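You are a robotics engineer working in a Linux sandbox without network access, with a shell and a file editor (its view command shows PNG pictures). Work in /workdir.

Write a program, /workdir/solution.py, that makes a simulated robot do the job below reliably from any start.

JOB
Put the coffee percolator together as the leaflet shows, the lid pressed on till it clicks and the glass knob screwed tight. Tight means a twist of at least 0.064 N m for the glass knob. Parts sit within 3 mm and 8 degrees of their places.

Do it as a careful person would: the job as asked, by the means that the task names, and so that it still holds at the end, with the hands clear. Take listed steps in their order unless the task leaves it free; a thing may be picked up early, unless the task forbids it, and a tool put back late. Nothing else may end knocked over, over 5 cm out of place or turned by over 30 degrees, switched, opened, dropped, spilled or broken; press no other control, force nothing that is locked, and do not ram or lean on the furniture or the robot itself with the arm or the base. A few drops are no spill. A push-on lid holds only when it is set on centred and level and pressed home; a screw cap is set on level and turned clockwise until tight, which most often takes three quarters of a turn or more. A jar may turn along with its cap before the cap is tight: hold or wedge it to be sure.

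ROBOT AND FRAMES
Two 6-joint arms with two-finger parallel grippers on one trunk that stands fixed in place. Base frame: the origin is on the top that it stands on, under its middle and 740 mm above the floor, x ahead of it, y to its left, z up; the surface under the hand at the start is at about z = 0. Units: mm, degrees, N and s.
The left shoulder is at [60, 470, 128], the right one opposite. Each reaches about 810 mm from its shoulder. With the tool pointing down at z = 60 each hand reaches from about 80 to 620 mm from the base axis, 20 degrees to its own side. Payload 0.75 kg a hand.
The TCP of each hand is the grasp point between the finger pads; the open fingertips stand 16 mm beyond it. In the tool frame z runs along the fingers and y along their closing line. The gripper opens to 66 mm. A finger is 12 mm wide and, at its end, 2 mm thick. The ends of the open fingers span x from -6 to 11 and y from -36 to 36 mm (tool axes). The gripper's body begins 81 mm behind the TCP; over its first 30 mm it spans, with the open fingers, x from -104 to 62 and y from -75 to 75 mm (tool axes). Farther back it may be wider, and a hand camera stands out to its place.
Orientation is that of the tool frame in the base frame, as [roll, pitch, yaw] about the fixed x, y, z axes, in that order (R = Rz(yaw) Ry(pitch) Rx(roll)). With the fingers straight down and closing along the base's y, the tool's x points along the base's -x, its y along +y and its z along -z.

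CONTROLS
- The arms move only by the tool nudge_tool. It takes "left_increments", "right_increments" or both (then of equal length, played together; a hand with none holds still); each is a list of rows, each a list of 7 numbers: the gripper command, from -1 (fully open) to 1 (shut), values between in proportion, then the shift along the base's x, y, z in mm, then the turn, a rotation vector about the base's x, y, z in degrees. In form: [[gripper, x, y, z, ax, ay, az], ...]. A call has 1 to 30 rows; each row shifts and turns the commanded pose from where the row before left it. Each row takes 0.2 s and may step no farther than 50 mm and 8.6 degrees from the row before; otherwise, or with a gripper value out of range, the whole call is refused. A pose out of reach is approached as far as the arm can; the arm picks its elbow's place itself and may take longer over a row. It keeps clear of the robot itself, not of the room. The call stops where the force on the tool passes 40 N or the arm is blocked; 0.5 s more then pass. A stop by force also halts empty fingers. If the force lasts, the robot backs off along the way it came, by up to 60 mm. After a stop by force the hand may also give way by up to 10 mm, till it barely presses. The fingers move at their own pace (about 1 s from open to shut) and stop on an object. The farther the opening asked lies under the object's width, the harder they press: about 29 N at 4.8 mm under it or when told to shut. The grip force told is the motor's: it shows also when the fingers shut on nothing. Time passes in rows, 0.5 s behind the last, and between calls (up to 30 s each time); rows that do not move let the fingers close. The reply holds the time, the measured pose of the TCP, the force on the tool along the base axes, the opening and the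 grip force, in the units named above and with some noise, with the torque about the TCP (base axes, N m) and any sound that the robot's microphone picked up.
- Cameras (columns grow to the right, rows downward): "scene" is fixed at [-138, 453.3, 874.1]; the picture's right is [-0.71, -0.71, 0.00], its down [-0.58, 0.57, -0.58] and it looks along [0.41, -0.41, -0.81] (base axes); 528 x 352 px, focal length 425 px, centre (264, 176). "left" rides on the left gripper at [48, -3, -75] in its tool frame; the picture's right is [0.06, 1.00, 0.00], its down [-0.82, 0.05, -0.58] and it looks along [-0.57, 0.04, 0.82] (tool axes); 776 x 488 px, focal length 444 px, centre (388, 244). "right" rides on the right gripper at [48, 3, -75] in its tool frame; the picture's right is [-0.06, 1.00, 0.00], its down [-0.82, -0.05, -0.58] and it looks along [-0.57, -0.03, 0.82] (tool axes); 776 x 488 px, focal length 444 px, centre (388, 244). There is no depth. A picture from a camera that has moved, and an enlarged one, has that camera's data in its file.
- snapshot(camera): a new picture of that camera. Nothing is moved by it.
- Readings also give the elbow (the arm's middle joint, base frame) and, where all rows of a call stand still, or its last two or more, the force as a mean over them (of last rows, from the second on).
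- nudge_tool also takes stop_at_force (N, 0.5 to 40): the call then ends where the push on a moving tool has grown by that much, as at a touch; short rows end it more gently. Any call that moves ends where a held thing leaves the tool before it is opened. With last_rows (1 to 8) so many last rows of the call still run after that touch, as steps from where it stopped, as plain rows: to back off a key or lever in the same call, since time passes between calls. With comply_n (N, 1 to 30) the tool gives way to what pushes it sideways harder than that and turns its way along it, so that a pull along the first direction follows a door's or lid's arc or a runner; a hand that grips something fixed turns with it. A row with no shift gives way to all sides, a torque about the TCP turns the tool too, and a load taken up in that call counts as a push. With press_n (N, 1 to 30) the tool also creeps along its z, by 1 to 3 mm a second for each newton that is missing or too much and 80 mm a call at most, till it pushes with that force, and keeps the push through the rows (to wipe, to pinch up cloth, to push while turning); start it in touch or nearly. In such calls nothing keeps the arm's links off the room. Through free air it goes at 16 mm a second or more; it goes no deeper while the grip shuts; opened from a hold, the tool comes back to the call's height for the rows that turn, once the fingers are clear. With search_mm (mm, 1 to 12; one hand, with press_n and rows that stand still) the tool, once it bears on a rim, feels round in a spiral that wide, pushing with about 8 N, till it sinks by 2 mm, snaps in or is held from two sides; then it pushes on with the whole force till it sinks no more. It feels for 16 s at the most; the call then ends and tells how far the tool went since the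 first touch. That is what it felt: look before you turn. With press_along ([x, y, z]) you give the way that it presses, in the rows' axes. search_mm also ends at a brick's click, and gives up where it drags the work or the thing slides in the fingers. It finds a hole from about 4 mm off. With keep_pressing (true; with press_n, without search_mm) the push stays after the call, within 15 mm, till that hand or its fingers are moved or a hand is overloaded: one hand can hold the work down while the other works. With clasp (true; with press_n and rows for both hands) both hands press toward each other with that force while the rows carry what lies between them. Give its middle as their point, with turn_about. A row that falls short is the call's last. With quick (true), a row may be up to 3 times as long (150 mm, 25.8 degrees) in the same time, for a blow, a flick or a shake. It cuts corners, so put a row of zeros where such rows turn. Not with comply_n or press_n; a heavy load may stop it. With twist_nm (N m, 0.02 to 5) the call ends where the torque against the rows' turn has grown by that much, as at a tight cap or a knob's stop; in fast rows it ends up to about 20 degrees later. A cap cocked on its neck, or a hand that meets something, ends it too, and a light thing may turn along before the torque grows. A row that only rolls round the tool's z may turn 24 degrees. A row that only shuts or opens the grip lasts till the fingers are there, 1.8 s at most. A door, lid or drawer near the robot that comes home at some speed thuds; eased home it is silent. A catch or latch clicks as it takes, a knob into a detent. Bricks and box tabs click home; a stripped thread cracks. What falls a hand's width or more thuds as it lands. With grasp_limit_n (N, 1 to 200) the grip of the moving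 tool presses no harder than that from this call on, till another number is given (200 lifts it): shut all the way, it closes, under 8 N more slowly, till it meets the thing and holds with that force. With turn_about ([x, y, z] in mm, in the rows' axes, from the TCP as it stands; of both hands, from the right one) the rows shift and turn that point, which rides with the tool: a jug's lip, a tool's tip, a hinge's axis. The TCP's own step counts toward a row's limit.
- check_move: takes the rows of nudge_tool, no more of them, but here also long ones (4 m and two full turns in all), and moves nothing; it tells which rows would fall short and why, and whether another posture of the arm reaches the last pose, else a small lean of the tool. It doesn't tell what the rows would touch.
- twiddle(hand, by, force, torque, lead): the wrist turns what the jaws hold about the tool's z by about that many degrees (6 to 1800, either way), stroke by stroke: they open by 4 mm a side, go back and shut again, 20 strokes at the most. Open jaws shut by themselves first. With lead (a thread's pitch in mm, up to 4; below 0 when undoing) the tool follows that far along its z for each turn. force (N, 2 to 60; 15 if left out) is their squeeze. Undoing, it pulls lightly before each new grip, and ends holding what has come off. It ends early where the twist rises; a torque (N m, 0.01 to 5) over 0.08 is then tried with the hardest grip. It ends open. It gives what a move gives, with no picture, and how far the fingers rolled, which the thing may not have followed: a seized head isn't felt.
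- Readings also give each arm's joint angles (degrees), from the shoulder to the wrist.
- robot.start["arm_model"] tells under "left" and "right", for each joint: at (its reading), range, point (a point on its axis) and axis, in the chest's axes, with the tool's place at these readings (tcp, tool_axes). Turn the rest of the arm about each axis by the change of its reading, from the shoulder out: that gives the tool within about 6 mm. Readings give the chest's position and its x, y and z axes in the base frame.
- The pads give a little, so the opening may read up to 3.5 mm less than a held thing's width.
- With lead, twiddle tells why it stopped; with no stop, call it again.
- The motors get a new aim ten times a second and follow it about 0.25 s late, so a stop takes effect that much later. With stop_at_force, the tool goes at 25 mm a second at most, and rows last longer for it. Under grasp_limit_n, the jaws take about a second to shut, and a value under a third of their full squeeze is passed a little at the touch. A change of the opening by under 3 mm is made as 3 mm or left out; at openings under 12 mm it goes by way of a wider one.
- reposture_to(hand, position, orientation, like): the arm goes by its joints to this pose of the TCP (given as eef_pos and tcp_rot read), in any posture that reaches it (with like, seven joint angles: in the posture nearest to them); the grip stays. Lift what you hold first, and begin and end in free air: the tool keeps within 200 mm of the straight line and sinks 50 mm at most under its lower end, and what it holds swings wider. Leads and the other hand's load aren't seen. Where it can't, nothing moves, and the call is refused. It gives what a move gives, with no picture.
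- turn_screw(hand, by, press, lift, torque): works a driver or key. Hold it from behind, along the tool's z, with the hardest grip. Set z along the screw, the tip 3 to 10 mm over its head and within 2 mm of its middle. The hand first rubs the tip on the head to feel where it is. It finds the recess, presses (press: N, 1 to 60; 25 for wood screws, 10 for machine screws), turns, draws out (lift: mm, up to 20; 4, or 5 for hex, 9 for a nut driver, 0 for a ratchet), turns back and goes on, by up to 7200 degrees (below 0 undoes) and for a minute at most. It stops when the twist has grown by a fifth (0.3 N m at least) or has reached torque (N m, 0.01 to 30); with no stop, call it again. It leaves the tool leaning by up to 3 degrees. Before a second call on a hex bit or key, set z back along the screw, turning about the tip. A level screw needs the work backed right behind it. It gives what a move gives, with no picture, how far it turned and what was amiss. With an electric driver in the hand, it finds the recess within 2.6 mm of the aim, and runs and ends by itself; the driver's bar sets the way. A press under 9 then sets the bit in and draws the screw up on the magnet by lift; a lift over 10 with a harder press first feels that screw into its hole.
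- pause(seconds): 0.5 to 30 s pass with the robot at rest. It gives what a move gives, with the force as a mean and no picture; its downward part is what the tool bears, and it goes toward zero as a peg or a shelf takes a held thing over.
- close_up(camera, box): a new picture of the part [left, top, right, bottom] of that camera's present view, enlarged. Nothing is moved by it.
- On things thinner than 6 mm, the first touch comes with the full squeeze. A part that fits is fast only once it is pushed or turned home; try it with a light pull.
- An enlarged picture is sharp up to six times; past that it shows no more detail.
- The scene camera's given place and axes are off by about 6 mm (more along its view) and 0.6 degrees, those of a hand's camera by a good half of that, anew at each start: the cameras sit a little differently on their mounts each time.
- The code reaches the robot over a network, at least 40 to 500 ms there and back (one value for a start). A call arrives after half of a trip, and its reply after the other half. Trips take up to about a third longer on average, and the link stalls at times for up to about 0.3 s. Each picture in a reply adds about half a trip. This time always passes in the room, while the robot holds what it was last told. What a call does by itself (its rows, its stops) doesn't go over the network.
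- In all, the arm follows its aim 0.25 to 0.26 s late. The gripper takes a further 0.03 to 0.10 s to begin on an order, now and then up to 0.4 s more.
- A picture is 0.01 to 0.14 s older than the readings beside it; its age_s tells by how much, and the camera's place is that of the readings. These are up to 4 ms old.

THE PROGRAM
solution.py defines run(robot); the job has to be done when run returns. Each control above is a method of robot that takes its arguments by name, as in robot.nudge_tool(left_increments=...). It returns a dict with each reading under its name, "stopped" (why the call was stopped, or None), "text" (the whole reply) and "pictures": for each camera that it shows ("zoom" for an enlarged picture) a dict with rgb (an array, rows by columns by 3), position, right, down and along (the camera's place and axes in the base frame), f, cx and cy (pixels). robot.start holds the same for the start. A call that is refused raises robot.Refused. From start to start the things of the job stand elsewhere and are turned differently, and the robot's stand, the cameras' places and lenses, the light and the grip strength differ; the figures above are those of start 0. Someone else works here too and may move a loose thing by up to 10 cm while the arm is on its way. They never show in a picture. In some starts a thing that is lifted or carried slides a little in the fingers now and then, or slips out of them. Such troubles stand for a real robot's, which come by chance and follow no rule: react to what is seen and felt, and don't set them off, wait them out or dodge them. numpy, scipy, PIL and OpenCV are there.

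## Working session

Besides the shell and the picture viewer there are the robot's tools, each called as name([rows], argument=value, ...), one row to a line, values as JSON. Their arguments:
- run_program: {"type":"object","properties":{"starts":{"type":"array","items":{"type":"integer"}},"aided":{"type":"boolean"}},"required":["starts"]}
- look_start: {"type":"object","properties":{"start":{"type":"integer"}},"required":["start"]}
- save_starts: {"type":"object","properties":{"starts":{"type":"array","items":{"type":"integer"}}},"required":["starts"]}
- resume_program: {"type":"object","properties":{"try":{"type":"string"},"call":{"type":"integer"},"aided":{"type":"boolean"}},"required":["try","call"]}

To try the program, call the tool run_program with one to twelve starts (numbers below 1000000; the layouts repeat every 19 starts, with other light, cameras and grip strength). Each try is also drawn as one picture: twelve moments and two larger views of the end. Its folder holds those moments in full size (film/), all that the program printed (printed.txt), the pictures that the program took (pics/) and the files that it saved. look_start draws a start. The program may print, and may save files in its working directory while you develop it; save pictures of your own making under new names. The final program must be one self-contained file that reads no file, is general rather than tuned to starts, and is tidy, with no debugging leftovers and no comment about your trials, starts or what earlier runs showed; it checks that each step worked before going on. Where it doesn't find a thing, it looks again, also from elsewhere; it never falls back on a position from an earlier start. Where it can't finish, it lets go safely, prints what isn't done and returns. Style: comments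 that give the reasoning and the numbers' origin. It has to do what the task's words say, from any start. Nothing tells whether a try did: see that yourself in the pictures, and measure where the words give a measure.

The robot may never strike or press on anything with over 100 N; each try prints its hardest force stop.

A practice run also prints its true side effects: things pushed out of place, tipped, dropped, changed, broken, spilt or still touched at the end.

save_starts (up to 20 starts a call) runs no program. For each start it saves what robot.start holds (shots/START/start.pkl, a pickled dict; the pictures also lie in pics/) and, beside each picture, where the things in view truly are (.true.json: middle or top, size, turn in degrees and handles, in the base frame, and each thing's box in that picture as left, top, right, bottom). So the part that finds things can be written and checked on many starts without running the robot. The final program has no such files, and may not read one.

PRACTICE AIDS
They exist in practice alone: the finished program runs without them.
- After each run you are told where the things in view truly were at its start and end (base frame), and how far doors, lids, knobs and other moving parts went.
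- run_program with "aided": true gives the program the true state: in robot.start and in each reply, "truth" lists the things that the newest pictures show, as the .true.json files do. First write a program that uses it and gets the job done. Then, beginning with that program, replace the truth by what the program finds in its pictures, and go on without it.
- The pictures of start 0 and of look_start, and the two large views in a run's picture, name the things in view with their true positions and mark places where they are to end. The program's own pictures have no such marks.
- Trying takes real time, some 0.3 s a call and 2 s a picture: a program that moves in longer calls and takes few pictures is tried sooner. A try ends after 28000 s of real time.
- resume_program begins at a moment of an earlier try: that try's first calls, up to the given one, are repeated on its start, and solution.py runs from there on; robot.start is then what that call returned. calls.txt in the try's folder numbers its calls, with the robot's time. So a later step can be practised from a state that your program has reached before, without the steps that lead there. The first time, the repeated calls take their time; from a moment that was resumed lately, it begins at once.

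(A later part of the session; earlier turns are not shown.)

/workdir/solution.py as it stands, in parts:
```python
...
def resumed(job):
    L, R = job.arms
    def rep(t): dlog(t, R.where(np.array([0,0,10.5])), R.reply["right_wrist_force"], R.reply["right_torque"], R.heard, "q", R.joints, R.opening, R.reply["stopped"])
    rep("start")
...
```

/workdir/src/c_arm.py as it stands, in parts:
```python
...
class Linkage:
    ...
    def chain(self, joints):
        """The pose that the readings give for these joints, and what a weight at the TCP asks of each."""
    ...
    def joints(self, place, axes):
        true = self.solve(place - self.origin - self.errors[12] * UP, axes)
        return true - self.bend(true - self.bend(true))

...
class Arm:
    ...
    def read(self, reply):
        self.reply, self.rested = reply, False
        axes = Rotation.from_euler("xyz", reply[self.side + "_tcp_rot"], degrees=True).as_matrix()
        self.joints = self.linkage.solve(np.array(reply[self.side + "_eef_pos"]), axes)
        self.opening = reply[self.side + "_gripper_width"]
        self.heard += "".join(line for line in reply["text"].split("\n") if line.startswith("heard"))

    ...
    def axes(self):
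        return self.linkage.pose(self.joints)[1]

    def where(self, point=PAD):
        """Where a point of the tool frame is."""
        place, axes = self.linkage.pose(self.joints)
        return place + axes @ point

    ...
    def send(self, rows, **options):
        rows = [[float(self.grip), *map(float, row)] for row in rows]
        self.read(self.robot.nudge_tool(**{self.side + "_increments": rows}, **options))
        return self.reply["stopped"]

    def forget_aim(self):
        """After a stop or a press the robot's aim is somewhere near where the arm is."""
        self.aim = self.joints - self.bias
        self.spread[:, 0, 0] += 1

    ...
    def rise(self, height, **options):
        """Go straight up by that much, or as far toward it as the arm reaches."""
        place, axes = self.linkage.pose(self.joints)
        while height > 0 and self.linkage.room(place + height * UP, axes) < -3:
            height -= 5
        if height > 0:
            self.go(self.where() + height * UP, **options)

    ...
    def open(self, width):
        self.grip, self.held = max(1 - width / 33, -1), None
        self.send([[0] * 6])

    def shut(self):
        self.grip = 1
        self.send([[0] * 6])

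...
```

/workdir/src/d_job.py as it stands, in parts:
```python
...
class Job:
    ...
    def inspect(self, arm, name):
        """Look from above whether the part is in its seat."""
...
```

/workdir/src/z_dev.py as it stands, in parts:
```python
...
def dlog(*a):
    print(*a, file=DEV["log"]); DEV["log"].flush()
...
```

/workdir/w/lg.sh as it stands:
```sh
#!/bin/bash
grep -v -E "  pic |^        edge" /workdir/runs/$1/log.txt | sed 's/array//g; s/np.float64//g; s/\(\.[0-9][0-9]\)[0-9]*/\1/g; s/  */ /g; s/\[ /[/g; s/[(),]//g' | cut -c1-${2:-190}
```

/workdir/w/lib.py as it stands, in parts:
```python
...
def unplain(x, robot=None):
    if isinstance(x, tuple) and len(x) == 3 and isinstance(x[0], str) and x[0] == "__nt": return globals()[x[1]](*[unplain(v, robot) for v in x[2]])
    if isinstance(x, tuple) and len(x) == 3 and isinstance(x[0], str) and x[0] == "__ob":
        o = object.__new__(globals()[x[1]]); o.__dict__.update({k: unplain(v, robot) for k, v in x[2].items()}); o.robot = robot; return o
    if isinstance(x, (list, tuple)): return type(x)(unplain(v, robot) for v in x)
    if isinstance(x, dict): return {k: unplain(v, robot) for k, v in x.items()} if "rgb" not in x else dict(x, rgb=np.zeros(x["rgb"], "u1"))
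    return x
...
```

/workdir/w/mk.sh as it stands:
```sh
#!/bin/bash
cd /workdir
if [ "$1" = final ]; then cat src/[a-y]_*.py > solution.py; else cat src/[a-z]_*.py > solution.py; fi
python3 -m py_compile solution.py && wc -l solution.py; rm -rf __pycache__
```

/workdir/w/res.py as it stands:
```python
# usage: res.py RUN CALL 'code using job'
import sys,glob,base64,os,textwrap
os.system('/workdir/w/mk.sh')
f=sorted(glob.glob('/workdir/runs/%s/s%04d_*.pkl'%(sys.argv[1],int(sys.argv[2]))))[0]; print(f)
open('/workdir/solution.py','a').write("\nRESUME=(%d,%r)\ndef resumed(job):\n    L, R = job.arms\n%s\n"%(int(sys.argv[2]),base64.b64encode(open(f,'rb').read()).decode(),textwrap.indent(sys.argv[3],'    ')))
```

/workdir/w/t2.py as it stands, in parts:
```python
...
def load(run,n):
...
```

```bash
cd /workdir; w/lg.sh 019_start5 230 | head -60; grep twiddle -B1 runs/019_start5/calls.txt
```

```text
start [175.51 -32.26 172.35] [0.7 -3.8 9.8] [-0.11 0.23 0.0] q [74.98 18.76 72.82 0.52 89. 1.57] 32.2 None
 >> 437 twiddle None fingers rolled: 180.0 | strokes: 3
tw [175.55 -33.65 164.53] [1.2 4.7 1.0] [-0.02 0.04 0.05] q [74.71 19.65 72.99 0.98 89.35 108.28] 65.5 None
['stopped' 'text' 'clock' 'chest position' 'chest axes' 'fingers rolled' 'strokes' 'pictures'] []
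 sight knob [175.03 -34.71 152.62] [-0.52 -1.92 -1.37] [-0.01 0.33] 0.93 pad [173.42 -32.35 164.5 ] w 65.5
line [175.09 -34.97 -3.59] [-0.05 0.26 156.2 ]
back [175.96 -32.49 175.26] [0.3 -4.1 -1.2] [0.06 0.03 0.05] q [74.98 18.45 72.74 0.38 89.05 -58.53] 65.5 None
 >> 449 twiddle None fingers rolled: 180.0 | strokes: 2
tw [175.63 -30.75 173.03] [-0.8 -1.0 -0.3] [-0.03 0.03 0.02] q [75.05 19.05 72.25 0.44 89.25 120.74] 48.4 None
['stopped' 'text' 'clock' 'chest position' 'chest axes' 'fingers rolled' 'strokes' 'pictures'] []
 sight knob [175.8  -32.03 151.15] [0.76 2.69 -1.46] [0.11 0.33] 0.94 pad [173.82 -29.03 172.99] w 48.4
line [175.86 -32.31 -3.64] [-0.06 0.28 154.79]
back [175.94 -32.1 170.21] [-0.3 -4.1 -1.3] [0.07 -0.09 -0.02] q [74.64 18.19 74.09 1.15 87.48 -58.01] 66.1 None
 >> 459 twiddle the twist at the wrist rose to the torque asked for fingers rolled: 13.0 | strokes: 2 | stopped: the twist at the wrist rose to the torque asked for
tw [175. -31.07 170.09] [1.2 -0.4 -0.8] [0.02 -0.03 -0.01] q [74.69 18.27 73.99 1.35 87.39 -45.27] 50.4 the twist at the wrist rose to the torque asked for
['stopped' 'text' 'clock' 'chest position' 'chest axes' 'fingers rolled' 'strokes' 'pictures'] []
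 sight knob [174.81 -30.07 151.12] [-0.99 1.95 -0.04] [0.09 0.67] 0.94 pad [176.33 -33.19 170.08] w 50.4
line [174.75 -30.34 -3.78] [0.06 0.27 154.89]
back [174.4 -29.98 171.05] [1.5 5.3 0.7] [-0.06 -0.01 0.02] q [74.56 18.55 73.38 1.87 87.85 -58.32] 66.1 None
 >> 469 twiddle None fingers rolled: 180.0 | strokes: 2
tw [175.98 -31.44 171.15] [0.1 1.6 0.3] [0.03 -0.01 0.09] q [74.22 18.16 73.96 2.07 87.44 121.33] 49.7 None
['stopped' 'text' 'clock' 'chest position' 'chest axes' 'fingers rolled' 'strokes' 'pictures'] []
 sight knob [176.12 -31.75 149.61] [1.31 -1.68 -1.5 ] [0.21 0.36] 0.97 pad [174.21 -29.67 171.2 ] w 49.7
line [176.12 -31.99 -3.69] [0.01 0.24 153.3 ]
back [176.59 -31.75 168.02] [2.3 5.4 1.1] [-0.02 0.03 -0.04] q [74.67 18.06 74.7 0.94 86.66 -58.28] 65.5 None
 >> 478 twiddle the twist at the wrist rose to the torque asked for fingers rolled: 13.0 | strokes: 2 | stopped: the twist at the wrist rose to the torque asked for
tw [173.43 -32.38 168.63] [0.0 0.1 -0.2] [-0.1 0.02 -0.01] q [74.94 18. 74.69 1.14 87.05 -45.82] 50.4 the twist at the wrist rose to the torque asked for
['stopped' 'text' 'clock' 'chest position' 'chest axes' 'fingers rolled' 'strokes' 'pictures'] []
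 sight knob [175.78 -35.63 149.63] [-0.34 -3.88 0.02] [0.02 0.5 ] 0.96 pad [174.79 -34.48 168.62] w 50.4
line [175.75 -35.95 -3.77] [0.04 0.32 153.4 ]
back [175.19 -35.34 167.42] [1.1 1.0 0.0] [-0.04 0.08 -0.01] q [75.04 17.59 75.53 0.26 86.72 -58.38] 66.1 None
== inspect knob call 486 t 818.3 1033.5 cpu 1
 pot [175.72 -36.5 -3.85] tip None
 sight knob [175.65 -36.5  149.72] [-0.07 -0.  0.57] [0.05 0.37] 0.95 pad [160.88 -69.08 246.98] w 66.1
 knob seated [-0.07 -0.  0.57] 0.37 0.94 
end cpu 2
436 853.4 s close_up
437 896.6 s twiddle
--
448 918.2 s nudge_tool
449 929.6 s twiddle
--
458 950.0 s nudge_tool
459 964.8 s twiddle
--
468 976.5 s nudge_tool
469 988.7 s twiddle
--
477 1009.0 s nudge_tool
478 1023.7 s twiddle
```

```bash
cd /workdir; cat > w/k2.txt <<'E'
R.read(job.robot.start); R.forget_aim()
def rep(t): dlog(t, R.where(np.array([0,0,10.5])), R.reply["right_wrist_force"], R.reply["right_torque"], R.heard, "q %.2f" % R.joints[5], R.opening, R.reply["stopped"])
R.shut(); rep("start")
R.send([[0]*6]*6, press_n=15, press_along=[0,0,-1], comply_n=2); rep("pressed")
tot = 0; q0 = R.joints[5]
for d in [40, 40, 30, 10, 10] + [3] * 40:
    z = R.linkage.chain(R.joints)[1][:, 2]; n = max(2, int(d / 8))
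    R.send([[0, 0, 0, *(z * d / n)]] * n, press_n=15, press_along=[0,0,-1]); tot += d; rep("%d %.1f" % (tot, R.joints[5] - q0))
    if R.heard or abs(R.reply["right_torque"][2]) > 1.0: break
R.open(44); R.forget_aim(); R.rise(45); R.open(66); job.inspect(R, "knob")
E
python3 w/res.py 017_start5 436 "$(cat w/k2.txt)"
```

```text
1227 solution.py
/workdir/runs/017_start5/s0436_screw_.pkl
```

resume_program(try="019_start5", call=468)

```text
start 5: the program ran to its end; ended at 1047 s after 53 calls; force stops 0; side effects: none; picture: runs/020_start5/film.png
truly, at the start (base frame, mm): percolator pot middle [178.0, -54.0, 68.0], turned 21.0 degrees; pump stem middle [283.0, 142.0, 73.0], turned -88.0 degrees; coil spring middle [161.0, 141.0, 13.0], turned 87.0 degrees; coffee basket middle [129.0, -236.0, 26.0], turned -92.0 degrees; mesh filter middle [121.0, 219.0, 13.0], turned -88.0 degrees; water spreader middle [231.0, 229.0, 15.0], turned -88.0 degrees; percolator lid middle [277.0, -253.0, 21.0], turned -72.0 degrees; glass knob middle [120.0, -327.0, 21.0], turned -75.0 degrees; percolator leaflet middle [475.0, 57.0, 133.0], turned -93.0 degrees; pump tray middle [197.0, 189.0, 7.0], turned -88.0 degrees; basket tray middle [201.0, -271.0, 6.0], turned -92.0 degrees
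truly, at the end (base frame, mm): percolator pot middle [181.0, -27.0, 68.0], turned -46.0 degrees; water spreader middle [176.0, -21.0, 119.0], turned 72.0 degrees; percolator lid middle [176.0, -22.0, 143.0], turned -110.0 degrees; glass knob middle [176.0, -22.0, 169.0], turned 75.0 degrees; pump tray middle [197.0, 189.0, 7.0], turned -88.0 degrees; basket tray middle [201.0, -271.0, 6.0], turned -92.0 degrees; percolator leaflet middle [475.0, 57.0, 133.0], turned -93.0 degrees
```

```bash
cd /workdir; w/lg.sh 020_start5 230 | head -70
```

```text
start [174.5 -30.02 171.35] [1.5 3.6 0.6] [-0.04 0.07 0.0] q -58.27 31.7 None
pressed [174.54 -30.12 171.66] [-0.2 -0.4 11.3] [-0.18 0.04 -0.04] q -58.31 31.5 None
40 38.7 [175.45 -29.6 170.96] [-0.7 -1.4 16.5] [-0.14 -0.39 0.09] q -19.63 31.7 None
80 78.5 [176.47 -29.98 169.84] [0.8 -1.1 17.5] [-0.34 -0.34 0.09] q 20.14 31.9 None
110 108.0 [176.78 -30.45 169.01] [0.2 -0.8 17.5] [-0.56 -0.33 0.06] q 49.64 32.0 None
120 118.1 [176.74 -30.56 168.9 ] [-0.2 -3.3 14.2] [-0.25 -0.26 0.07] q 59.80 32.0 None
130 128.0 [176.8 -30.75 168.7 ] [0.5 -2.8 16.8] [-0.31 -0.22 0.1] q 69.68 32.0 None
133 131.1 [176.79 -30.81 168.7 ] [0.5 -1.2 18.1] [-0.65 -0.13 0.07] q 72.81 32.0 None
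136 134.1 [176.8 -30.8 168.6] [-0.9 -3.4 14.6] [-0.11 -0.06 0.07] q 75.83 32.0 None
139 137.0 [176.78 -30.87 168.6 ] [0.4 -1.2 18.0] [-0.46 -0.06 0.1] q 78.67 32.0 None
142 139.9 [176.79 -30.87 168.6 ] [-0.6 -5.2 14.5] [0.11 -0.19 0.09] q 81.59 32.0 None
145 142.7 [176.84 -31.06 168.99] [-0.6 -4.3 15.4] [-0.15 -0.06 0.09] q 84.42 32.0 None
148 145.9 [176.83 -30.95 168.98] [-0.7 -3.7 18.0] [-0.1 -0.05 0.09] q 87.59 32.0 None
151 148.8 [176.73 -30.95 168.98] [-0.8 -5.7 14.3] [0.29 -0.14 0.09] q 90.50 32.0 None
154 151.8 [176.73 -30.84 168.88] [-0.6 -5.6 17.0] [0.25 -0.14 0.12] q 93.49 32.0 None
157 154.5 [176.72 -30.74 168.88] [-1.2 -6.0 15.7] [0.23 -0.19 0.14] q 96.18 32.0 None
160 157.6 [176.62 -30.62 168.88] [-1.5 -5.8 14.3] [0.26 -0.2 0.13] q 99.28 32.0 None
163 160.6 [176.41 -30.22 168.77] [-1.2 -5.2 16.2] [0.16 -0.21 0.1] q 102.29 32.0 None
166 163.6 [176.19 -29.9 168.76] [-0.4 -4.9 17.3] [0.17 -0.2 0.15] q 105.24 32.0 None
169 166.2 [175.33 -29.27 168.54] [-0.5 -3.8 18.2] [0.18 -0.23 0.13] q 107.85 32.0 None
172 169.1 [174.59 -28.76 168.63] [-1.6 -4.2 15.5] [0.17 -0.22 0.15] q 110.83 32.0 None
175 172.3 [174.48 -28.76 168.63] [-2.2 -5.5 17.7] [0.45 -0.27 0.15] q 114.01 32.0 None
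178 175.2 [174.48 -28.66 168.63] [-2.6 -3.8 17.4] [0.27 -0.24 0.17] q 116.89 32.0 None
181 177.9 [173.45 -27.99 168.52] [-1.3 -2.0 18.3] [0.16 -0.24 0.19] q 119.57 32.0 None
184 181.1 [173.35 -28. 168.52] [-2.0 -2.4 17.3] [0.22 -0.29 0.2] q 122.78 32.0 None
187 183.9 [173.24 -27.99 168.51] [-1.1 -3.3 16.2] [0.24 -0.28 0.16] q 125.62 32.0 None
190 187.0 [173.15 -27.79 168.51] [-0.9 -2.7 16.6] [0.26 -0.32 0.14] q 128.65 32.0 None
193 189.3 [173.13 -27.27 168.41] [-0.5 -1.2 16.1] [-0.03 -0.06 0.5] q 131.00 32.0 None
196 192.2 [173.23 -27.57 168.21] [0.0 -1.3 16.8] [0.03 -0.08 0.5] q 133.92 31.9 None
199 195.1 [173.21 -27.17 168.2 ] [0.3 -0.4 16.2] [0.08 -0.2 0.53] q 136.78 31.9 None
202 198.0 [173.21 -26.74 168.09] [-1.1 -0.5 15.9] [0.03 -0.11 0.52] q 139.73 31.9 None
205 201.0 [173. -25.9 168.28] [0.2 0.0 15.4] [0.07 -0.24 0.54] q 142.68 31.9 None
208 204.0 [172.79 -25.44 168.18] [0.0 -0.4 17.0] [0.13 -0.28 0.58] q 145.72 31.9 None
211 206.9 [172.87 -25.35 167.77] [-0.2 2.2 16.4] [0.1 -0.34 0.58] q 148.62 32.0 None
214 209.7 [172.96 -24.93 167.67] [-0.6 2.0 17.5] [0.08 -0.45 0.56] q 151.43 32.0 None
217 212.4 [173.24 -24.2 167.65] [0.3 2.4 16.7] [0.12 -0.48 0.57] q 154.13 32.0 None
220 215.3 [173.53 -24.07 167.55] [0.5 1.2 15.8] [0.24 -0.58 0.57] q 157.00 32.0 None
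223 218.2 [173.93 -23.76 167.45] [1.0 2.5 16.1] [0.12 -0.54 0.55] q 159.90 32.0 None
226 221.2 [174.4 -23.76 167.34] [1.3 4.4 18.2] [0.03 -0.57 0.59] q 162.85 32.2 None
229 224.1 [174.7 -24.15 167.24] [0.6 3.2 15.6] [0.14 -0.63 0.55] q 165.74 32.2 None
232 227.0 [175.39 -24.16 167.34] [1.2 3.2 16.4] [0.08 -0.6 0.53] q 168.73 32.2 None
235 230.2 [175.8 -24.28 167.24] [1.6 0.4 17.1] [0.07 -0.61 0.56] q 171.92 32.4 None
238 232.7 [175.99 -24.45 166.92] [2.5 5.0 19.5] [-0.06 -0.35 0.47] q 174.35 32.4 None
241 232.7 [176.08 -24.52 166.92] [2.1 4.3 18.4] [-0.08 -0.38 0.34] q 174.35 32.4 None
244 232.7 [176.06 -24.52 166.91] [0.5 4.9 18.2] [-0.02 -0.47 0.28] q 174.40 32.4 None
247 233.0 [176.03 -24.63 166.81] [0.3 4.6 16.4] [0.14 -0.34 0.3] q 174.70 32.6 None
250 232.9 [176.11 -24.63 166.8 ] [0.4 5.1 17.7] [0.09 -0.37 0.21] q 174.62 32.6 None
== inspect knob call 485 t 818.3 1041.2 cpu 1
 pot [176.12 -21.11 -3.32] tip None
 sight knob [176.15 -21.07 150.04] [0.02 0.03 0.36] [0.13 0.18] 0.94 pad [159.02 -65.82 230.95] w 65.5
 knob seated [0.02 0.03 0.36] 0.22 0.93 
end cpu 1
```

```bash
cd /workdir; cat > w/k2.txt <<'E'
R.read(job.robot.start); R.forget_aim()
def rep(t): dlog(t, R.where(np.array([0,0,10.5])), np.degrees(R.axes[:2, 2]), R.reply["right_wrist_force"], R.reply["right_torque"], R.heard, "q %.2f" % R.joints[5], R.reply["stopped"])
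R.shut(); rep("start")
R.send([[0]*6]*6, press_n=10, press_along=[0,0,-1], comply_n=2); rep("pressed")
tot = 0; q0 = R.joints[5]
for d in [30, 30, 30, 30, 20] + [5] * 16:
    z = R.linkage.chain(R.joints)[1][:, 2]; n = max(2, int(d / 6))
    R.send([[0, 0, 0, *(z * d / n)]] * n, press_n=10, press_along=[0,0,-1], comply_n=2, twist_nm=0.25); tot += d; rep("%d %.1f" % (tot, R.joints[5] - q0))
    if R.heard or abs(R.reply["right_torque"][2]) > 0.3: break
R.send([[0]*6]*6, press_n=1, press_along=[0,0,-1], comply_n=2); rep("eased")
R.open(44); rep("open"); R.forget_aim(); R.rise(45); rep("up"); R.open(66); job.inspect(R, "knob")
E
python3 w/res.py 017_start5 436 "$(cat w/k2.txt)"
```

```text
1227 solution.py
/workdir/runs/017_start5/s0436_screw_.pkl
```

resume_program(try="019_start5", call=468)

```text
start 5: the program ran to its end; ended at 1014 s after 24 calls; force stops 0; side effects: none; picture: runs/021_start5/film.png
truly, at the start (base frame, mm): percolator pot middle [178.0, -54.0, 68.0], turned 21.0 degrees; pump stem middle [283.0, 142.0, 73.0], turned -88.0 degrees; coil spring middle [161.0, 141.0, 13.0], turned 87.0 degrees; coffee basket middle [129.0, -236.0, 26.0], turned -92.0 degrees; mesh filter middle [121.0, 219.0, 13.0], turned -88.0 degrees; water spreader middle [231.0, 229.0, 15.0], turned -88.0 degrees; percolator lid middle [277.0, -253.0, 21.0], turned -72.0 degrees; glass knob middle [120.0, -327.0, 21.0], turned -75.0 degrees; percolator leaflet middle [475.0, 57.0, 133.0], turned -93.0 degrees; pump tray middle [197.0, 189.0, 7.0], turned -88.0 degrees; basket tray middle [201.0, -271.0, 6.0], turned -92.0 degrees
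truly, at the end (base frame, mm): percolator pot middle [182.0, -31.0, 68.0], turned -5.0 degrees; water spreader middle [175.0, -30.0, 119.0], turned 113.0 degrees; percolator lid middle [176.0, -31.0, 143.0], turned -69.0 degrees; glass knob middle [176.0, -31.0, 169.0], turned 116.0 degrees; pump tray middle [197.0, 189.0, 7.0], turned -88.0 degrees; basket tray middle [201.0, -271.0, 6.0], turned -92.0 degrees; percolator leaflet middle [475.0, 57.0, 133.0], turned -93.0 degrees
```

```bash
cd /workdir; w/lg.sh $(ls runs | tail -1) 230 | head -70
```

```text
start [174.5 -29.92 171.34] [-0.78 0.57] [1.6 3.9 0.8] [-0.04 0.07 -0.01] q -58.27 None
pressed [174.54 -30.13 171.56] [-0.6 1.55] [-0.1 -0.5 8.4] [-0.1 0.13 -0.03] q -58.34 None
30 29.3 [175.29 -29.61 171.27] [-0.29 2.17] [-0.4 0.7 12.1] [-0.01 -0.36 0.09] q -29.08 None
60 59.5 [175.9 -29.57 170.9 ] [0.3 2.29] [-0.8 2.3 13.1] [-0.15 -0.35 0.08] q 1.21 None
90 89.8 [176.33 -29.99 170.65] [0.95 2.07] [1.0 1.2 10.8] [-0.24 -0.31 0.06] q 31.42 None
120 120.1 [176.59 -30.57 170.38] [1.29 1.63] [-0.2 -0.1 10.2] [-0.36 -0.18 0.1] q 61.72 None
140 140.2 [176.27 -30.8 170.17] [1.18 1.48] [-0.7 -1.9 12.2] [-0.33 -0.06 0.09] q 81.83 None
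145 145.0 [176.32 -30.86 170.15] [0.89 1.24] [-0.8 -2.9 9.9] [0.02 -0.01 0.06] q 86.71 None
150 150.4 [176.33 -30.95 170.06] [0.95 1.27] [-1.1 -2.7 11.5] [-0.04 0.05 0.1] q 92.03 None
155 155.1 [176.23 -30.96 170.06] [0.95 1.21] [0.8 -0.1 14.2] [-0.21 -0.04 0.04] q 96.76 None
160 160.1 [176.21 -31.06 170.06] [0.87 1.2 ] [0.1 -0.8 9.2] [-0.08 -0.04 0.11] q 101.72 None
165 164.9 [176.11 -31.07 169.96] [0.87 1.17] [0.5 -0.6 14.9] [-0.22 -0.01 0.13] q 106.53 None
170 169.9 [176.11 -31.17 169.96] [0.87 1.15] [0.1 -2.2 9.4] [-0.04 -0.05 0.08] q 111.53 None
175 174.9 [176.01 -31.17 169.86] [0.86 1.14] [0.1 -2.1 12.2] [-0.09 -0.04 0.19] q 116.54 None
180 179.9 [176.01 -31.17 169.86] [0.86 1.15] [-0.5 -1.1 12.2] [-0.05 -0.06 0.22] q 121.54 None
185 184.8 [175.8 -30.75 169.85] [0.79 1.25] [-0.2 0.4 10.9] [-0.05 -0.02 0.33] q 126.43 None
eased [175.66 -30.74 169.94] [0.6 0.84] [1.1 -1.3 3.0] [0.12 -0.13 0.12] q 126.61 None
open [176.48 -31.18 168.05] [0.73 0.68] [1.1 0.3 1.4] [-0.03 0.02 0.0] q 126.57 None
up [174.66 -33.18 209.26] [0.41 0.44] [-1.3 -2.9 -1.7] [0.05 0.0 -0.01] q 126.60 None
== inspect knob call 456 t 818.3 1007.7 cpu 0
 pot [175.42 -30.16 -3.55] tip None
 sight knob [175.41 -30.15 149.86] [-0.01 0.01 0.41] [-0.13 0.39] 0.94 pad [160.91 -58.87 236.98] w 65.5
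 knob seated [-0.01 0.01 0.41] 0.40 0.94 
end cpu 1
```

```bash
cd /workdir; sed -n '/put knob call 408/,/before/p' runs/017_start5/log.txt | grep -v "  pic" | sed 's/array//g; s/  */ /g' | cut -c1-170; sed -n '/# -- single steps/,$p' src/d_job.py | head -120
```

```text
== put knob call 408 t 818.3 800.4 cpu 2
 edge [3, 4] [ 2.29 -0.12 0.81] -> [0.85 1.51 6.07] dq [-0.03 0.01 0.99 -0.39 -0.68 -0.14]
 edge [1, 3, 4] [0.85 1.51 6.07] -> [0.44 1.89 8.85] dq [ 0.04 -0.13 0.73 -0.2 -0.69 0.04]
 edge [1, 3, 4] [0.44 1.89 8.85] -> [0.12 2.19 4.53] dq [-0.03 -0.73 0.27 -0.03 -0.33 -0.03]
 edge [1, 3, 4] [0.12 2.19 4.53] -> [0.19 2.03 4.23] dq [-0.03 -0.4 0.53 0.08 -0.64 -0.03]
 sight knob (([171.12, -34.67, 172.64]), ([ 0.18, -0.05, -0.04]), ([ 0.03, -0.21]), 0.98) pad [170.54 -36.7 190.76] w 32.4
 knob line [175.11 -31.22 -3.82] [-3.99 -3.45 5.46]
 sight knob (([173.7 , -30.04, 169.14]), ([ 0.02, 0.07, -0.03]), ([-0.13, -0.71]), 0.98) pad [173.07 -32.23 187.27] w 32.4
 knob line [175.12 -31.19 -3.64] [-1.42 1.15 1.78]
 edge [1, 3, 4] [ 1.42 -1.15 -7.78] -> [0.38 2.65 3.56] dq [-0.03 1.01 0.66 -0.45 0.35 -0.02]
 edge [1, 3, 4] [0.38 2.65 3.56] -> [0.95 1.62 4.58] dq [ 0. 0.01 0.18 0.19 -0.39 0. ]
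 edge [1, 3, 4] [0.95 1.62 4.58] -> [0.66 0.92 3.29] dq [-0. -0.36 0.29 -0.02 -0.53 -0.01]
 edge [1, 3, 4] [0.66 0.92 3.29] -> [0.02 1.4 1.97] dq [ 0.01 -0.32 0.23 -0.21 -0.21 0.01]
 edge [3, 4] [0.02 1.4 1.97] -> [0.57 0.89 3.78] dq [ 0.03 0.08 0.22 0.1 -0.31 0.03]
 edge [1, 3, 4] [0.57 0.89 3.78] -> [-0.04 1.16 3.57] dq [ 0.02 -0.11 0.12 -0.2 -0.11 0.02]
 sight knob (([175.46, -32.47, 157.91]), ([ 0.29, -0.12, 0.11]), ([-0.45, 0.26]), 0.98) pad [174.73 -34.35 176.06] w 32.4
 knob line [175.34 -31.39 -3.77] [ 0.12 -1.08 -3.32]
 edge [1, 3, 4] [-0.12 1.08 -5.68] -> [-0.13 1.59 -1.98] dq [-0.03 0.43 0.07 0.02 0.11 0.07]
 knob entered [ 0.13 -1.59 1.98] [-0.4, -3.2, 10.2]
 sight knob (([175.55, -32.79, 153.98]), ([ 0.09, 0.19, -0.22]), ([0.03, 0.7 ]), 0.96) pad [174.88 -34.68 172.38] w 32.2
 knob line [175.53 -32.97 -3.83] [0.02 0.17 1.81]
before [175.55 -32.79 153.98] [0.7, -3.8, 9.8] [-0.11, 0.23, 0.0] [74.98 18.76 72.82 0.52 89. 1.57] 32.2
    # -- single steps

    def sight(self, arm, name, guess, reach, rise=2.0, lean=0.5, match=0.55):
        """Measure a part in an enlarged picture; None if it is not within reach of the guess."""
        part = PARTS[name]
        picture = arm.look(guess.foot + part.height / 2 * guess.axis,
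                           max(part.radius, 0.35 * part.height) + reach + 4)
        if name == "spring":
            rise, lean = 0.1, 0.1
        found = [fit(picture, SHAPES[name], guess.foot, guess.axis, min(4.0, 0.3 * part.radius), lean, rise)]
        found += search(picture, name, guess.foot, reach, [0], 2, lean, guess.axis)
        best = max(found, key=lambda s: s.match * min(s.seen, 0.3))
        return best if good(best, match) else None

    def sight_pot(self, arm):
        """Look at the pot from above and bring its place and that of the stem's tip up to date.

        Returns the middle of its foot as this camera has it from there."""
        shape, height = self.outside()
        for radius, half in ((68, 10), (200, 130), (68, 10), (200, 130), (68, 10)):
            if half == 10:
                self.watch(arm, self.pot + (RIM + height / 5) * UP, ABOVE)
            picture = arm.look(self.pot + RIM * UP, radius)
            found = search(picture, shape, self.pot + height * UP, half, [-3, 3], 2, 1.0)
            if found and good(found[0], 0.55):
                foot = upright(shape, found[0]).foot - height * UP
                self.pot = foot * LEVEL
                if half == 10:
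                    tip = self.sight_tip(picture, foot + TIP * UP, 8)
                    self.tip = None if tip is None else (tip - foot) * LEVEL
                    self.note("pot", foot, "tip", self.tip)
                    return foot
            elif half > 10:
                self.refind(arm, "pot")
        raise Trouble("the pot is not to be seen")

    def pick(self, arm, name, tried):
        part, thing = PARTS[name], self.lying[name]
        opening = part.width + (14 if name == "spring" else 26)
        high = max(160 - part.hold, 65)
        eye = arm.mount[0] + arm.mount_shift - PAD
        tilt = -bearing([-eye[2], eye[0]]) if part.tilt is None else part.tilt
        # The knob has to sit on the axis that the wrist rolls about.
        pad = PAD * [name != "knob", 1, 1]

        def plan(present=None):
            grip = thing.foot + part.hold * thing.axis
            options = [turn(swing(UP, thing.axis)) @ tool_axes(arm.linkage.outward(grip) + aside, tilt)
                       for aside in range(-165, 166, 15)]
            worths = [self.worth(arm, axes, [grip, grip + high * UP], pad, opening, name)
                      - 15 * any(abs(axes[:, 1] @ old[:, 1]) > 0.8 for old in tried)
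                      + 8 * (present is not None and axes[:, 1] @ present[:, 1] > 0.98) for axes in options]
            if max(worths) < -500:
                raise Trouble(f"the {name} is out of reach")
            self.note("heading", np.argmax(worths) * 15 - 165, max(worths))
            return grip, options[np.argmax(worths)]

        grip, axes = plan()
        arm.open(66)
        arm.go(grip + high * UP, axes, pad)
        for gap, reach in ((high, 15), (part.height - part.hold + 25, 6), (0, 4)):
            if gap < high:
                if gap == 0:
                    arm.open(opening)
                arm.go(grip + gap * UP, axes, pad, pace=12)
                if gap == 0:
                    arm.settle(grip, axes, pad, within=1.5)
            thing = self.sight(arm, name, thing, reach, 3.0, 5.0 if name == "knob" else 0.7)
            if thing is None:
                raise Trouble(f"the {name} is not where it was")
            self.lying[name] = thing
            grip = thing.foot + part.hold * thing.axis
            if gap == high:
                # Only now is it known how the part leans.
                axes = plan(axes)[1]
                arm.go(grip + gap * UP, axes, pad)
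        arm.settle(grip, axes, pad, within=0.9, height_within=0.9)
        place, axes = arm.linkage.pose(arm.joints)
        tried.append(axes)
        arm.shut()
        if not part.width - 4.5 < arm.opening < part.width + 1.5:
            raise Trouble(f"the grip on the {name} is {arm.opening} mm wide")
        arm.held = (axes.T @ (thing.foot - place)) * [1, 0, 1], axes.T @ thing.axis
        arm.rise(high)
        self.check_hold(arm, name)

    @staticmethod
    def holding(arm):
        foot, axis = arm.held
        return Sighting(arm.where(foot), arm.axes @ axis, 0, 0)

    def check_hold(self, arm, name):
        seen = self.sight(arm, name, self.holding(arm), 5, 2.0, 2.0, 0.45)
        if seen is None:
            raise Trouble(f"the {name} is not seen in the hand")
        place, axes = arm.linkage.pose(arm.joints)
        arm.held = axes.T @ (seen.foot - place), axes.T @ seen.axis

    def note(self, *what):
        pass

    def sight_tip(self, picture, guess, reach):
        found = [fit(picture, SHAPES["tip"], place, UP, 1.2, 0.1, 0.1)
                 for place in candidates(picture, SHAPES["tip"], guess, UP, reach, [0], 3)]
        found = [s for s in found if good(s, 0.5)]
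        return max(found, key=lambda s: s.match * s.seen).foot if found else None

    def locate(self, arm, name, line):
        """The foot of the line that the held part has to go down, as its own camera has it."""
        held = self.holding(arm)
        if name in ("stem", "knob"):
            under, height = ("pot", 0) if name == "stem" else ("lid", PARTS["lid"].seat)
            picture = arm.look(line + RIM * UP, 70)
            for edge in SHAPES[name]:
                picture.hide(ring(held.foot + edge.z * held.axis, edge.r + 1.5, held.axis))
            seen = fit(picture, SHAPES[under], line + height * UP, UP, 6, 0.3, 3)
            return upright(under, seen).foot - height * UP if good(seen) else None
        aside = self.tip * (name == "lid")
        picture = arm.look(line + aside + TIP * UP, 16)
        tip = self.sight_tip(picture, line + aside + TIP * UP, 7)
```

```bash
cd /workdir; cat > w/t7.py <<'E'
exec(open('/workdir/w/lib.py').read())
for run in sys.argv[1:]:
  for f in sorted(glob.glob('/workdir/runs/%s/s0*.pkl'%run)):
    try: j=unplain(pickle.load(open(f,'rb')))
    except Exception as e: continue
    print(f.split('/')[-1][:22].ljust(22),*[str(x) for a in j.arms for x in (a.bias[:5],a.band[:3])])
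E
python3 w/t7.py 015_start5 017_start5; grep -h "^        edge \[" runs/015_start5/log.txt | sed 's/  */ /g' | awk 'NR%2==0' | head -50
```

```text
s0063_pick_stem.pkl    [-0.09 -0.41 -0.9   0.22  0.55] [0.42 0.26 0.03] [ 0.37 -0.02 -0.9  -0.58  0.7 ] [0.37 0.35 0.37]
s0082_put_stem.pkl     [ 0.45  0.36 -0.34 -1.19  0.74] [0.32 0.54 0.42] [ 0.37 -0.02 -0.9  -0.58  0.7 ] [0.37 0.35 0.37]
s0100_inspect_stem.pkl [-0.42  1.55 -1.89  0.83  3.28] [0.31 0.78 0.4 ] [ 0.37 -0.02 -0.9  -0.58  0.7 ] [0.37 0.35 0.37]
s0107_pick_spring.pkl  [-0.3  -0.42 -0.75  0.26  0.53] [0.3  0.49 0.35] [ 0.37 -0.02 -0.9  -0.58  0.7 ] [0.37 0.35 0.37]
s0133_put_spring.pkl   [-0.24  0.39 -1.46 -2.48  2.98] [0.28 0.59 0.52] [ 0.37 -0.02 -0.9  -0.58  0.7 ] [0.37 0.35 0.37]
s0159_inspect_spring.p [-0.57  1.3  -1.57  0.78  3.3 ] [0.27 0.74 0.54] [ 0.37 -0.02 -0.9  -0.58  0.7 ] [0.37 0.35 0.37]
s0166_pick_basket.pkl  [-0.64 -0.53 -0.36  0.19  0.22] [0.26 0.52 0.41] [ 0.37 -0.02 -0.9  -0.58  0.7 ] [0.37 0.35 0.37]
s0194_put_basket.pkl   [-0.64 -0.53 -0.36  0.19  0.22] [0.26 0.52 0.41] [-0.37 -0.16 -1.13  2.09  2.65] [0.44 0.67 0.36]
s0221_inspect_basket.p [-0.64 -0.53 -0.36  0.19  0.22] [0.26 0.52 0.41] [ 0.51  0.51 -1.05 -0.51  3.22] [0.44 0.65 0.44]
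s0228_pick_filter.pkl  [-0.64 -0.53 -0.36  0.19  0.22] [0.26 0.52 0.41] [ 0.02 -0.63 -0.22  0.05  0.47] [0.4  0.46 0.41]
s0244_put_filter.pkl   [ 0.38 -0.55  0.36 -0.95  0.51] [0.35 0.69 0.2 ] [ 0.02 -0.63 -0.22  0.05  0.47] [0.4  0.46 0.41]
s0267_inspect_filter.p [-0.51  1.34 -1.54  0.93  3.17] [0.26 0.73 0.48] [ 0.02 -0.63 -0.22  0.05  0.47] [0.4  0.46 0.41]
s0274_pick_spreader.pk [-0.5  -0.4  -0.43  0.24  0.23] [0.24 0.49 0.37] [ 0.02 -0.63 -0.22  0.05  0.47] [0.4  0.46 0.41]
s0291_put_spreader.pkl [ 0.57  0.04 -0.2  -1.29  0.88] [0.19 0.64 0.3 ] [ 0.02 -0.63 -0.22  0.05  0.47] [0.4  0.46 0.41]
s0316_inspect_spreader [-0.58  1.39 -1.28  0.94  3.04] [0.27 0.75 0.44] [ 0.02 -0.63 -0.22  0.05  0.47] [0.4  0.46 0.41]
s0323_pick_lid.pkl     [-0.49 -0.63 -0.05  0.28 -0.04] [0.26 0.49 0.35] [ 0.02 -0.63 -0.22  0.05  0.47] [0.4  0.46 0.41]
s0340_put_lid.pkl      [-0.49 -0.63 -0.05  0.28 -0.04] [0.26 0.49 0.35] [ 0.58 -0.05 -0.76 -0.89  2.78] [0.21 0.89 0.36]
s0357_press_lid_.pkl   [-0.49 -0.63 -0.05  0.28 -0.04] [0.26 0.49 0.35] [ 0.39  0.8  -1.11 -0.68  3.  ] [0.22 0.68 0.4 ]
s0361_inspect_lid.pkl  [-0.49 -0.63 -0.05  0.28 -0.04] [0.26 0.49 0.35] [ 0.39  2.43  1.27 -0.4   2.76] [0.22 0.7  0.42]
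s0368_pick_knob.pkl    [-0.49 -0.63 -0.05  0.28 -0.04] [0.26 0.49 0.35] [ 2.66 -4.04  8.25 -3.29 -7.85] [0.21 0.17 0.31]
s0386_put_knob.pkl     [-0.49 -0.63 -0.05  0.28 -0.04] [0.26 0.49 0.35] [-3.45 -5.19  8.07  3.39 -7.19] [0.11 0.45 0.49]
s0357_press_lid_.pkl   [-0.49 -0.63 -0.05  0.28 -0.04] [0.26 0.49 0.35] [ 0.39  0.8  -1.11 -0.68  3.  ] [0.22 0.68 0.4 ]
s0363_inspect_lid.pkl  [-0.49 -0.63 -0.05  0.28 -0.04] [0.26 0.49 0.35] [ 0.47  2.16  0.95 -0.74  2.72] [0.22 0.69 0.41]
s0370_pick_knob.pkl    [-0.49 -0.63 -0.05  0.28 -0.04] [0.26 0.49 0.35] [ 2.16 -3.38  6.38 -2.52 -5.95] [0.21 0.26 0.35]
s0390_put_knob.pkl     [-0.49 -0.63 -0.05  0.28 -0.04] [0.26 0.49 0.35] [-0.61 -4.67  6.46  0.68 -5.49] [0.2  0.26 0.43]
s0398_recover_knob.pkl [-0.49 -0.63 -0.05  0.28 -0.04] [0.26 0.49 0.35] [-0.67 -4.16 11.37  1.79 -9.76] [0.13 0.39 0.53]
s0408_put_knob.pkl     [-0.53 -0.65  0.08  0.4   0.04] [0.26 0.54 0.56] [-1.31 -3.89  8.96  1.79 -7.72] [0.11 0.39 1.12]
s0436_screw_.pkl       [-0.53 -0.65  0.08  0.4   0.04] [0.26 0.54 0.56] [ -0.61  -4.6   11.72   1.8  -10.58] [0.16 0.75 1.81]
s0447_inspect_knob.pkl [-0.53 -0.65  0.08  0.4   0.04] [0.26 0.54 0.56] [ -0.61  -4.6   11.72   1.8  -10.58] [0.16 0.75 1.81]
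 edge [1, 3, 4] [ 0.01 -0.16 1.12] -> [ 0.45 -0.04 1.12] dq [ 0.04 0.01 -0.01 -0.18 0.05 0.02]
 edge [1, 3, 4] [ 0.45 -0.04 1.12] -> [-0.1 0.17 0.76] dq [-0.02 -0.1 0.04 0.14 -0.18 -0.01]
 edge [1, 3, 4] [ 0.79 -1.07 2.39] -> [ 0.59 -0.66 0.3 ] dq [ 0.02 -0.23 0.03 -0.02 -0.12 0.04]
 edge [1, 3, 4] [ 1.49 -3.07 2.95] -> [ 1.56 1.65 -3.95] dq [ 0.04 -1.16 0.11 0.91 -0.76 0.95]
 edge [3, 4] [ 2.34 -1.32 0.62] -> [-0.1 0.04 -1.16] dq [ 0. 0.01 -0.1 1.25 0.29 0.6 ]
 edge [1, 3, 4] [ 0.03 -0.08 -1.18] -> [-0.37 0.26 0.79] dq [ 0.03 0.46 -0.08 0.34 -0.11 0.9 ]
 edge [1, 3, 4] [ 1.9 -1.8 -4.55] -> [-0.15 -1.08 -1.07] dq [ 0.03 0.43 0.04 0.62 -0.28 -1.39]
 edge [3, 4] [ 0.17 -1.08 1.78] -> [-1.27 0.2 0.75] dq [ 0. -0.04 0.08 0.53 -0.52 -1.29]
 edge [1, 3, 4] [ -0.59 -0.26 -16.58] -> [ 1. 1.05 -2.19] dq [-0.04 1.55 -0.01 -0.42 -0.21 -1.55]
 edge [1, 3, 4] [ 2.36 -0.2 -1.71] -> [ 3.41 -1.14 -1.77] dq [ 0.59 0.21 -0.02 -0.63 0.16 -1.04]
 edge [1, 3, 4] [1.19 1.44 1.15] -> [ 0.95 -1.37 -2.77] dq [ 0.03 -0.87 0.03 -0.66 -0.25 -0.65]
 edge [1, 3, 4] [ 0.02 -2.49 -3.41] -> [ 0.95 -0.6 0.51] dq [ 0.03 0.78 0.07 0.45 -0.12 -0.62]
 edge [3, 4] [-3.26 0.92 -0.3 ] -> [0.36 0.09 0.18] dq [-0. 0. -0.01 1.06 -0.02 0.78]
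 edge [3, 4] [-0.81 -1.38 -1.77] -> [ 0.03 0.44 -0.12] dq [0.03 0.02 0.13 0.13 0.34 0.15]
 edge [3, 4] [ 1.15 0.51 -0.61] -> [ 0.81 0.7 -0.61] dq [ 0.02 0.02 -0.03 -0.15 0.08 -0.21]
 edge [3, 4] [ 0.81 0.7 -0.61] -> [ 0.65 0.84 -0.62] dq [ 0.04 0.01 -0.01 -0.17 0.06 0.17]
 edge [3, 4] [ 0.25 -1.54 -1.71] -> [-0.61 0.06 -0.97] dq [-0.13 0.01 0.02 0.05 0.31 -0.31]
 edge [1, 3, 4] [0.6 2.76 3.26] -> [ 1.1 0.18 -1.38] dq [-0.01 -0.65 0.1 -0.04 0.54 0.07]
 edge [3, 4] [-0.78 1.12 0.27] -> [ 0.56 -0.21 0.96] dq [-0.03 -0.05 0.1 -0.29 0.29 -0.04]
 edge [3, 4] [ 1.34 -0.96 -1.27] -> [ 0.21 -0.42 -1.48] dq [ 0.02 0.05 -0.05 0.29 -0.12 0.1 ]
 edge [3, 4] [ 1.08 -0.42 0.28] -> [-0.19 0.09 0.21] dq [ 0.02 -0.03 -0.01 0.28 -0.21 0.03]
 edge [1, 3, 4] [-0.3 -2.13 3.89] -> [-0.12 0.03 0.49] dq [ 0.01 -0.33 0.12 -0.07 -0.78 0.08]
 edge [3, 4] [-2.15 1.32 -1.98] -> [ 0.04 0.94 -1.34] dq [-0.04 0.04 -0.07 -0.58 0.28 -0.11]
 edge [3, 4] [ 0.27 0.95 -1.34] -> [ 0.27 0.95 -1.34] dq [0. 0. 0. 0. 0. 0.]
 edge [1, 3, 4] [ -0.46 -0.01 -16.09] -> [ 0.88 0.37 -0.89] dq [ 0.01 1.61 -0.03 -0.48 0.05 0.07]
 edge [1, 3, 4] [ 0.24 0.8 -10.99] -> [-0.17 -1.47 0.66] dq [ 0. 1.61 0. 0.01 -0.45 -0.06]
 edge [3, 4] [ 1.43 -0.46 -0.19] -> [ 0.01 0.84 -0.21] dq [-0.01 0. -0.03 -0.42 0.28 -0.01]
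 edge [1, 3, 4] [ -0.04 -0.85 -12.53] -> [-0.28 -1.14 -2.78] dq [ 0. 1.32 -0.02 -0.05 -0.02 -0.05]
 edge [1, 3, 4] [0.26 0.47 1.2 ] -> [ 0.33 0.42 -0.19] dq [ 0.06 -0.56 0.03 -0.03 0.21 0.08]
```

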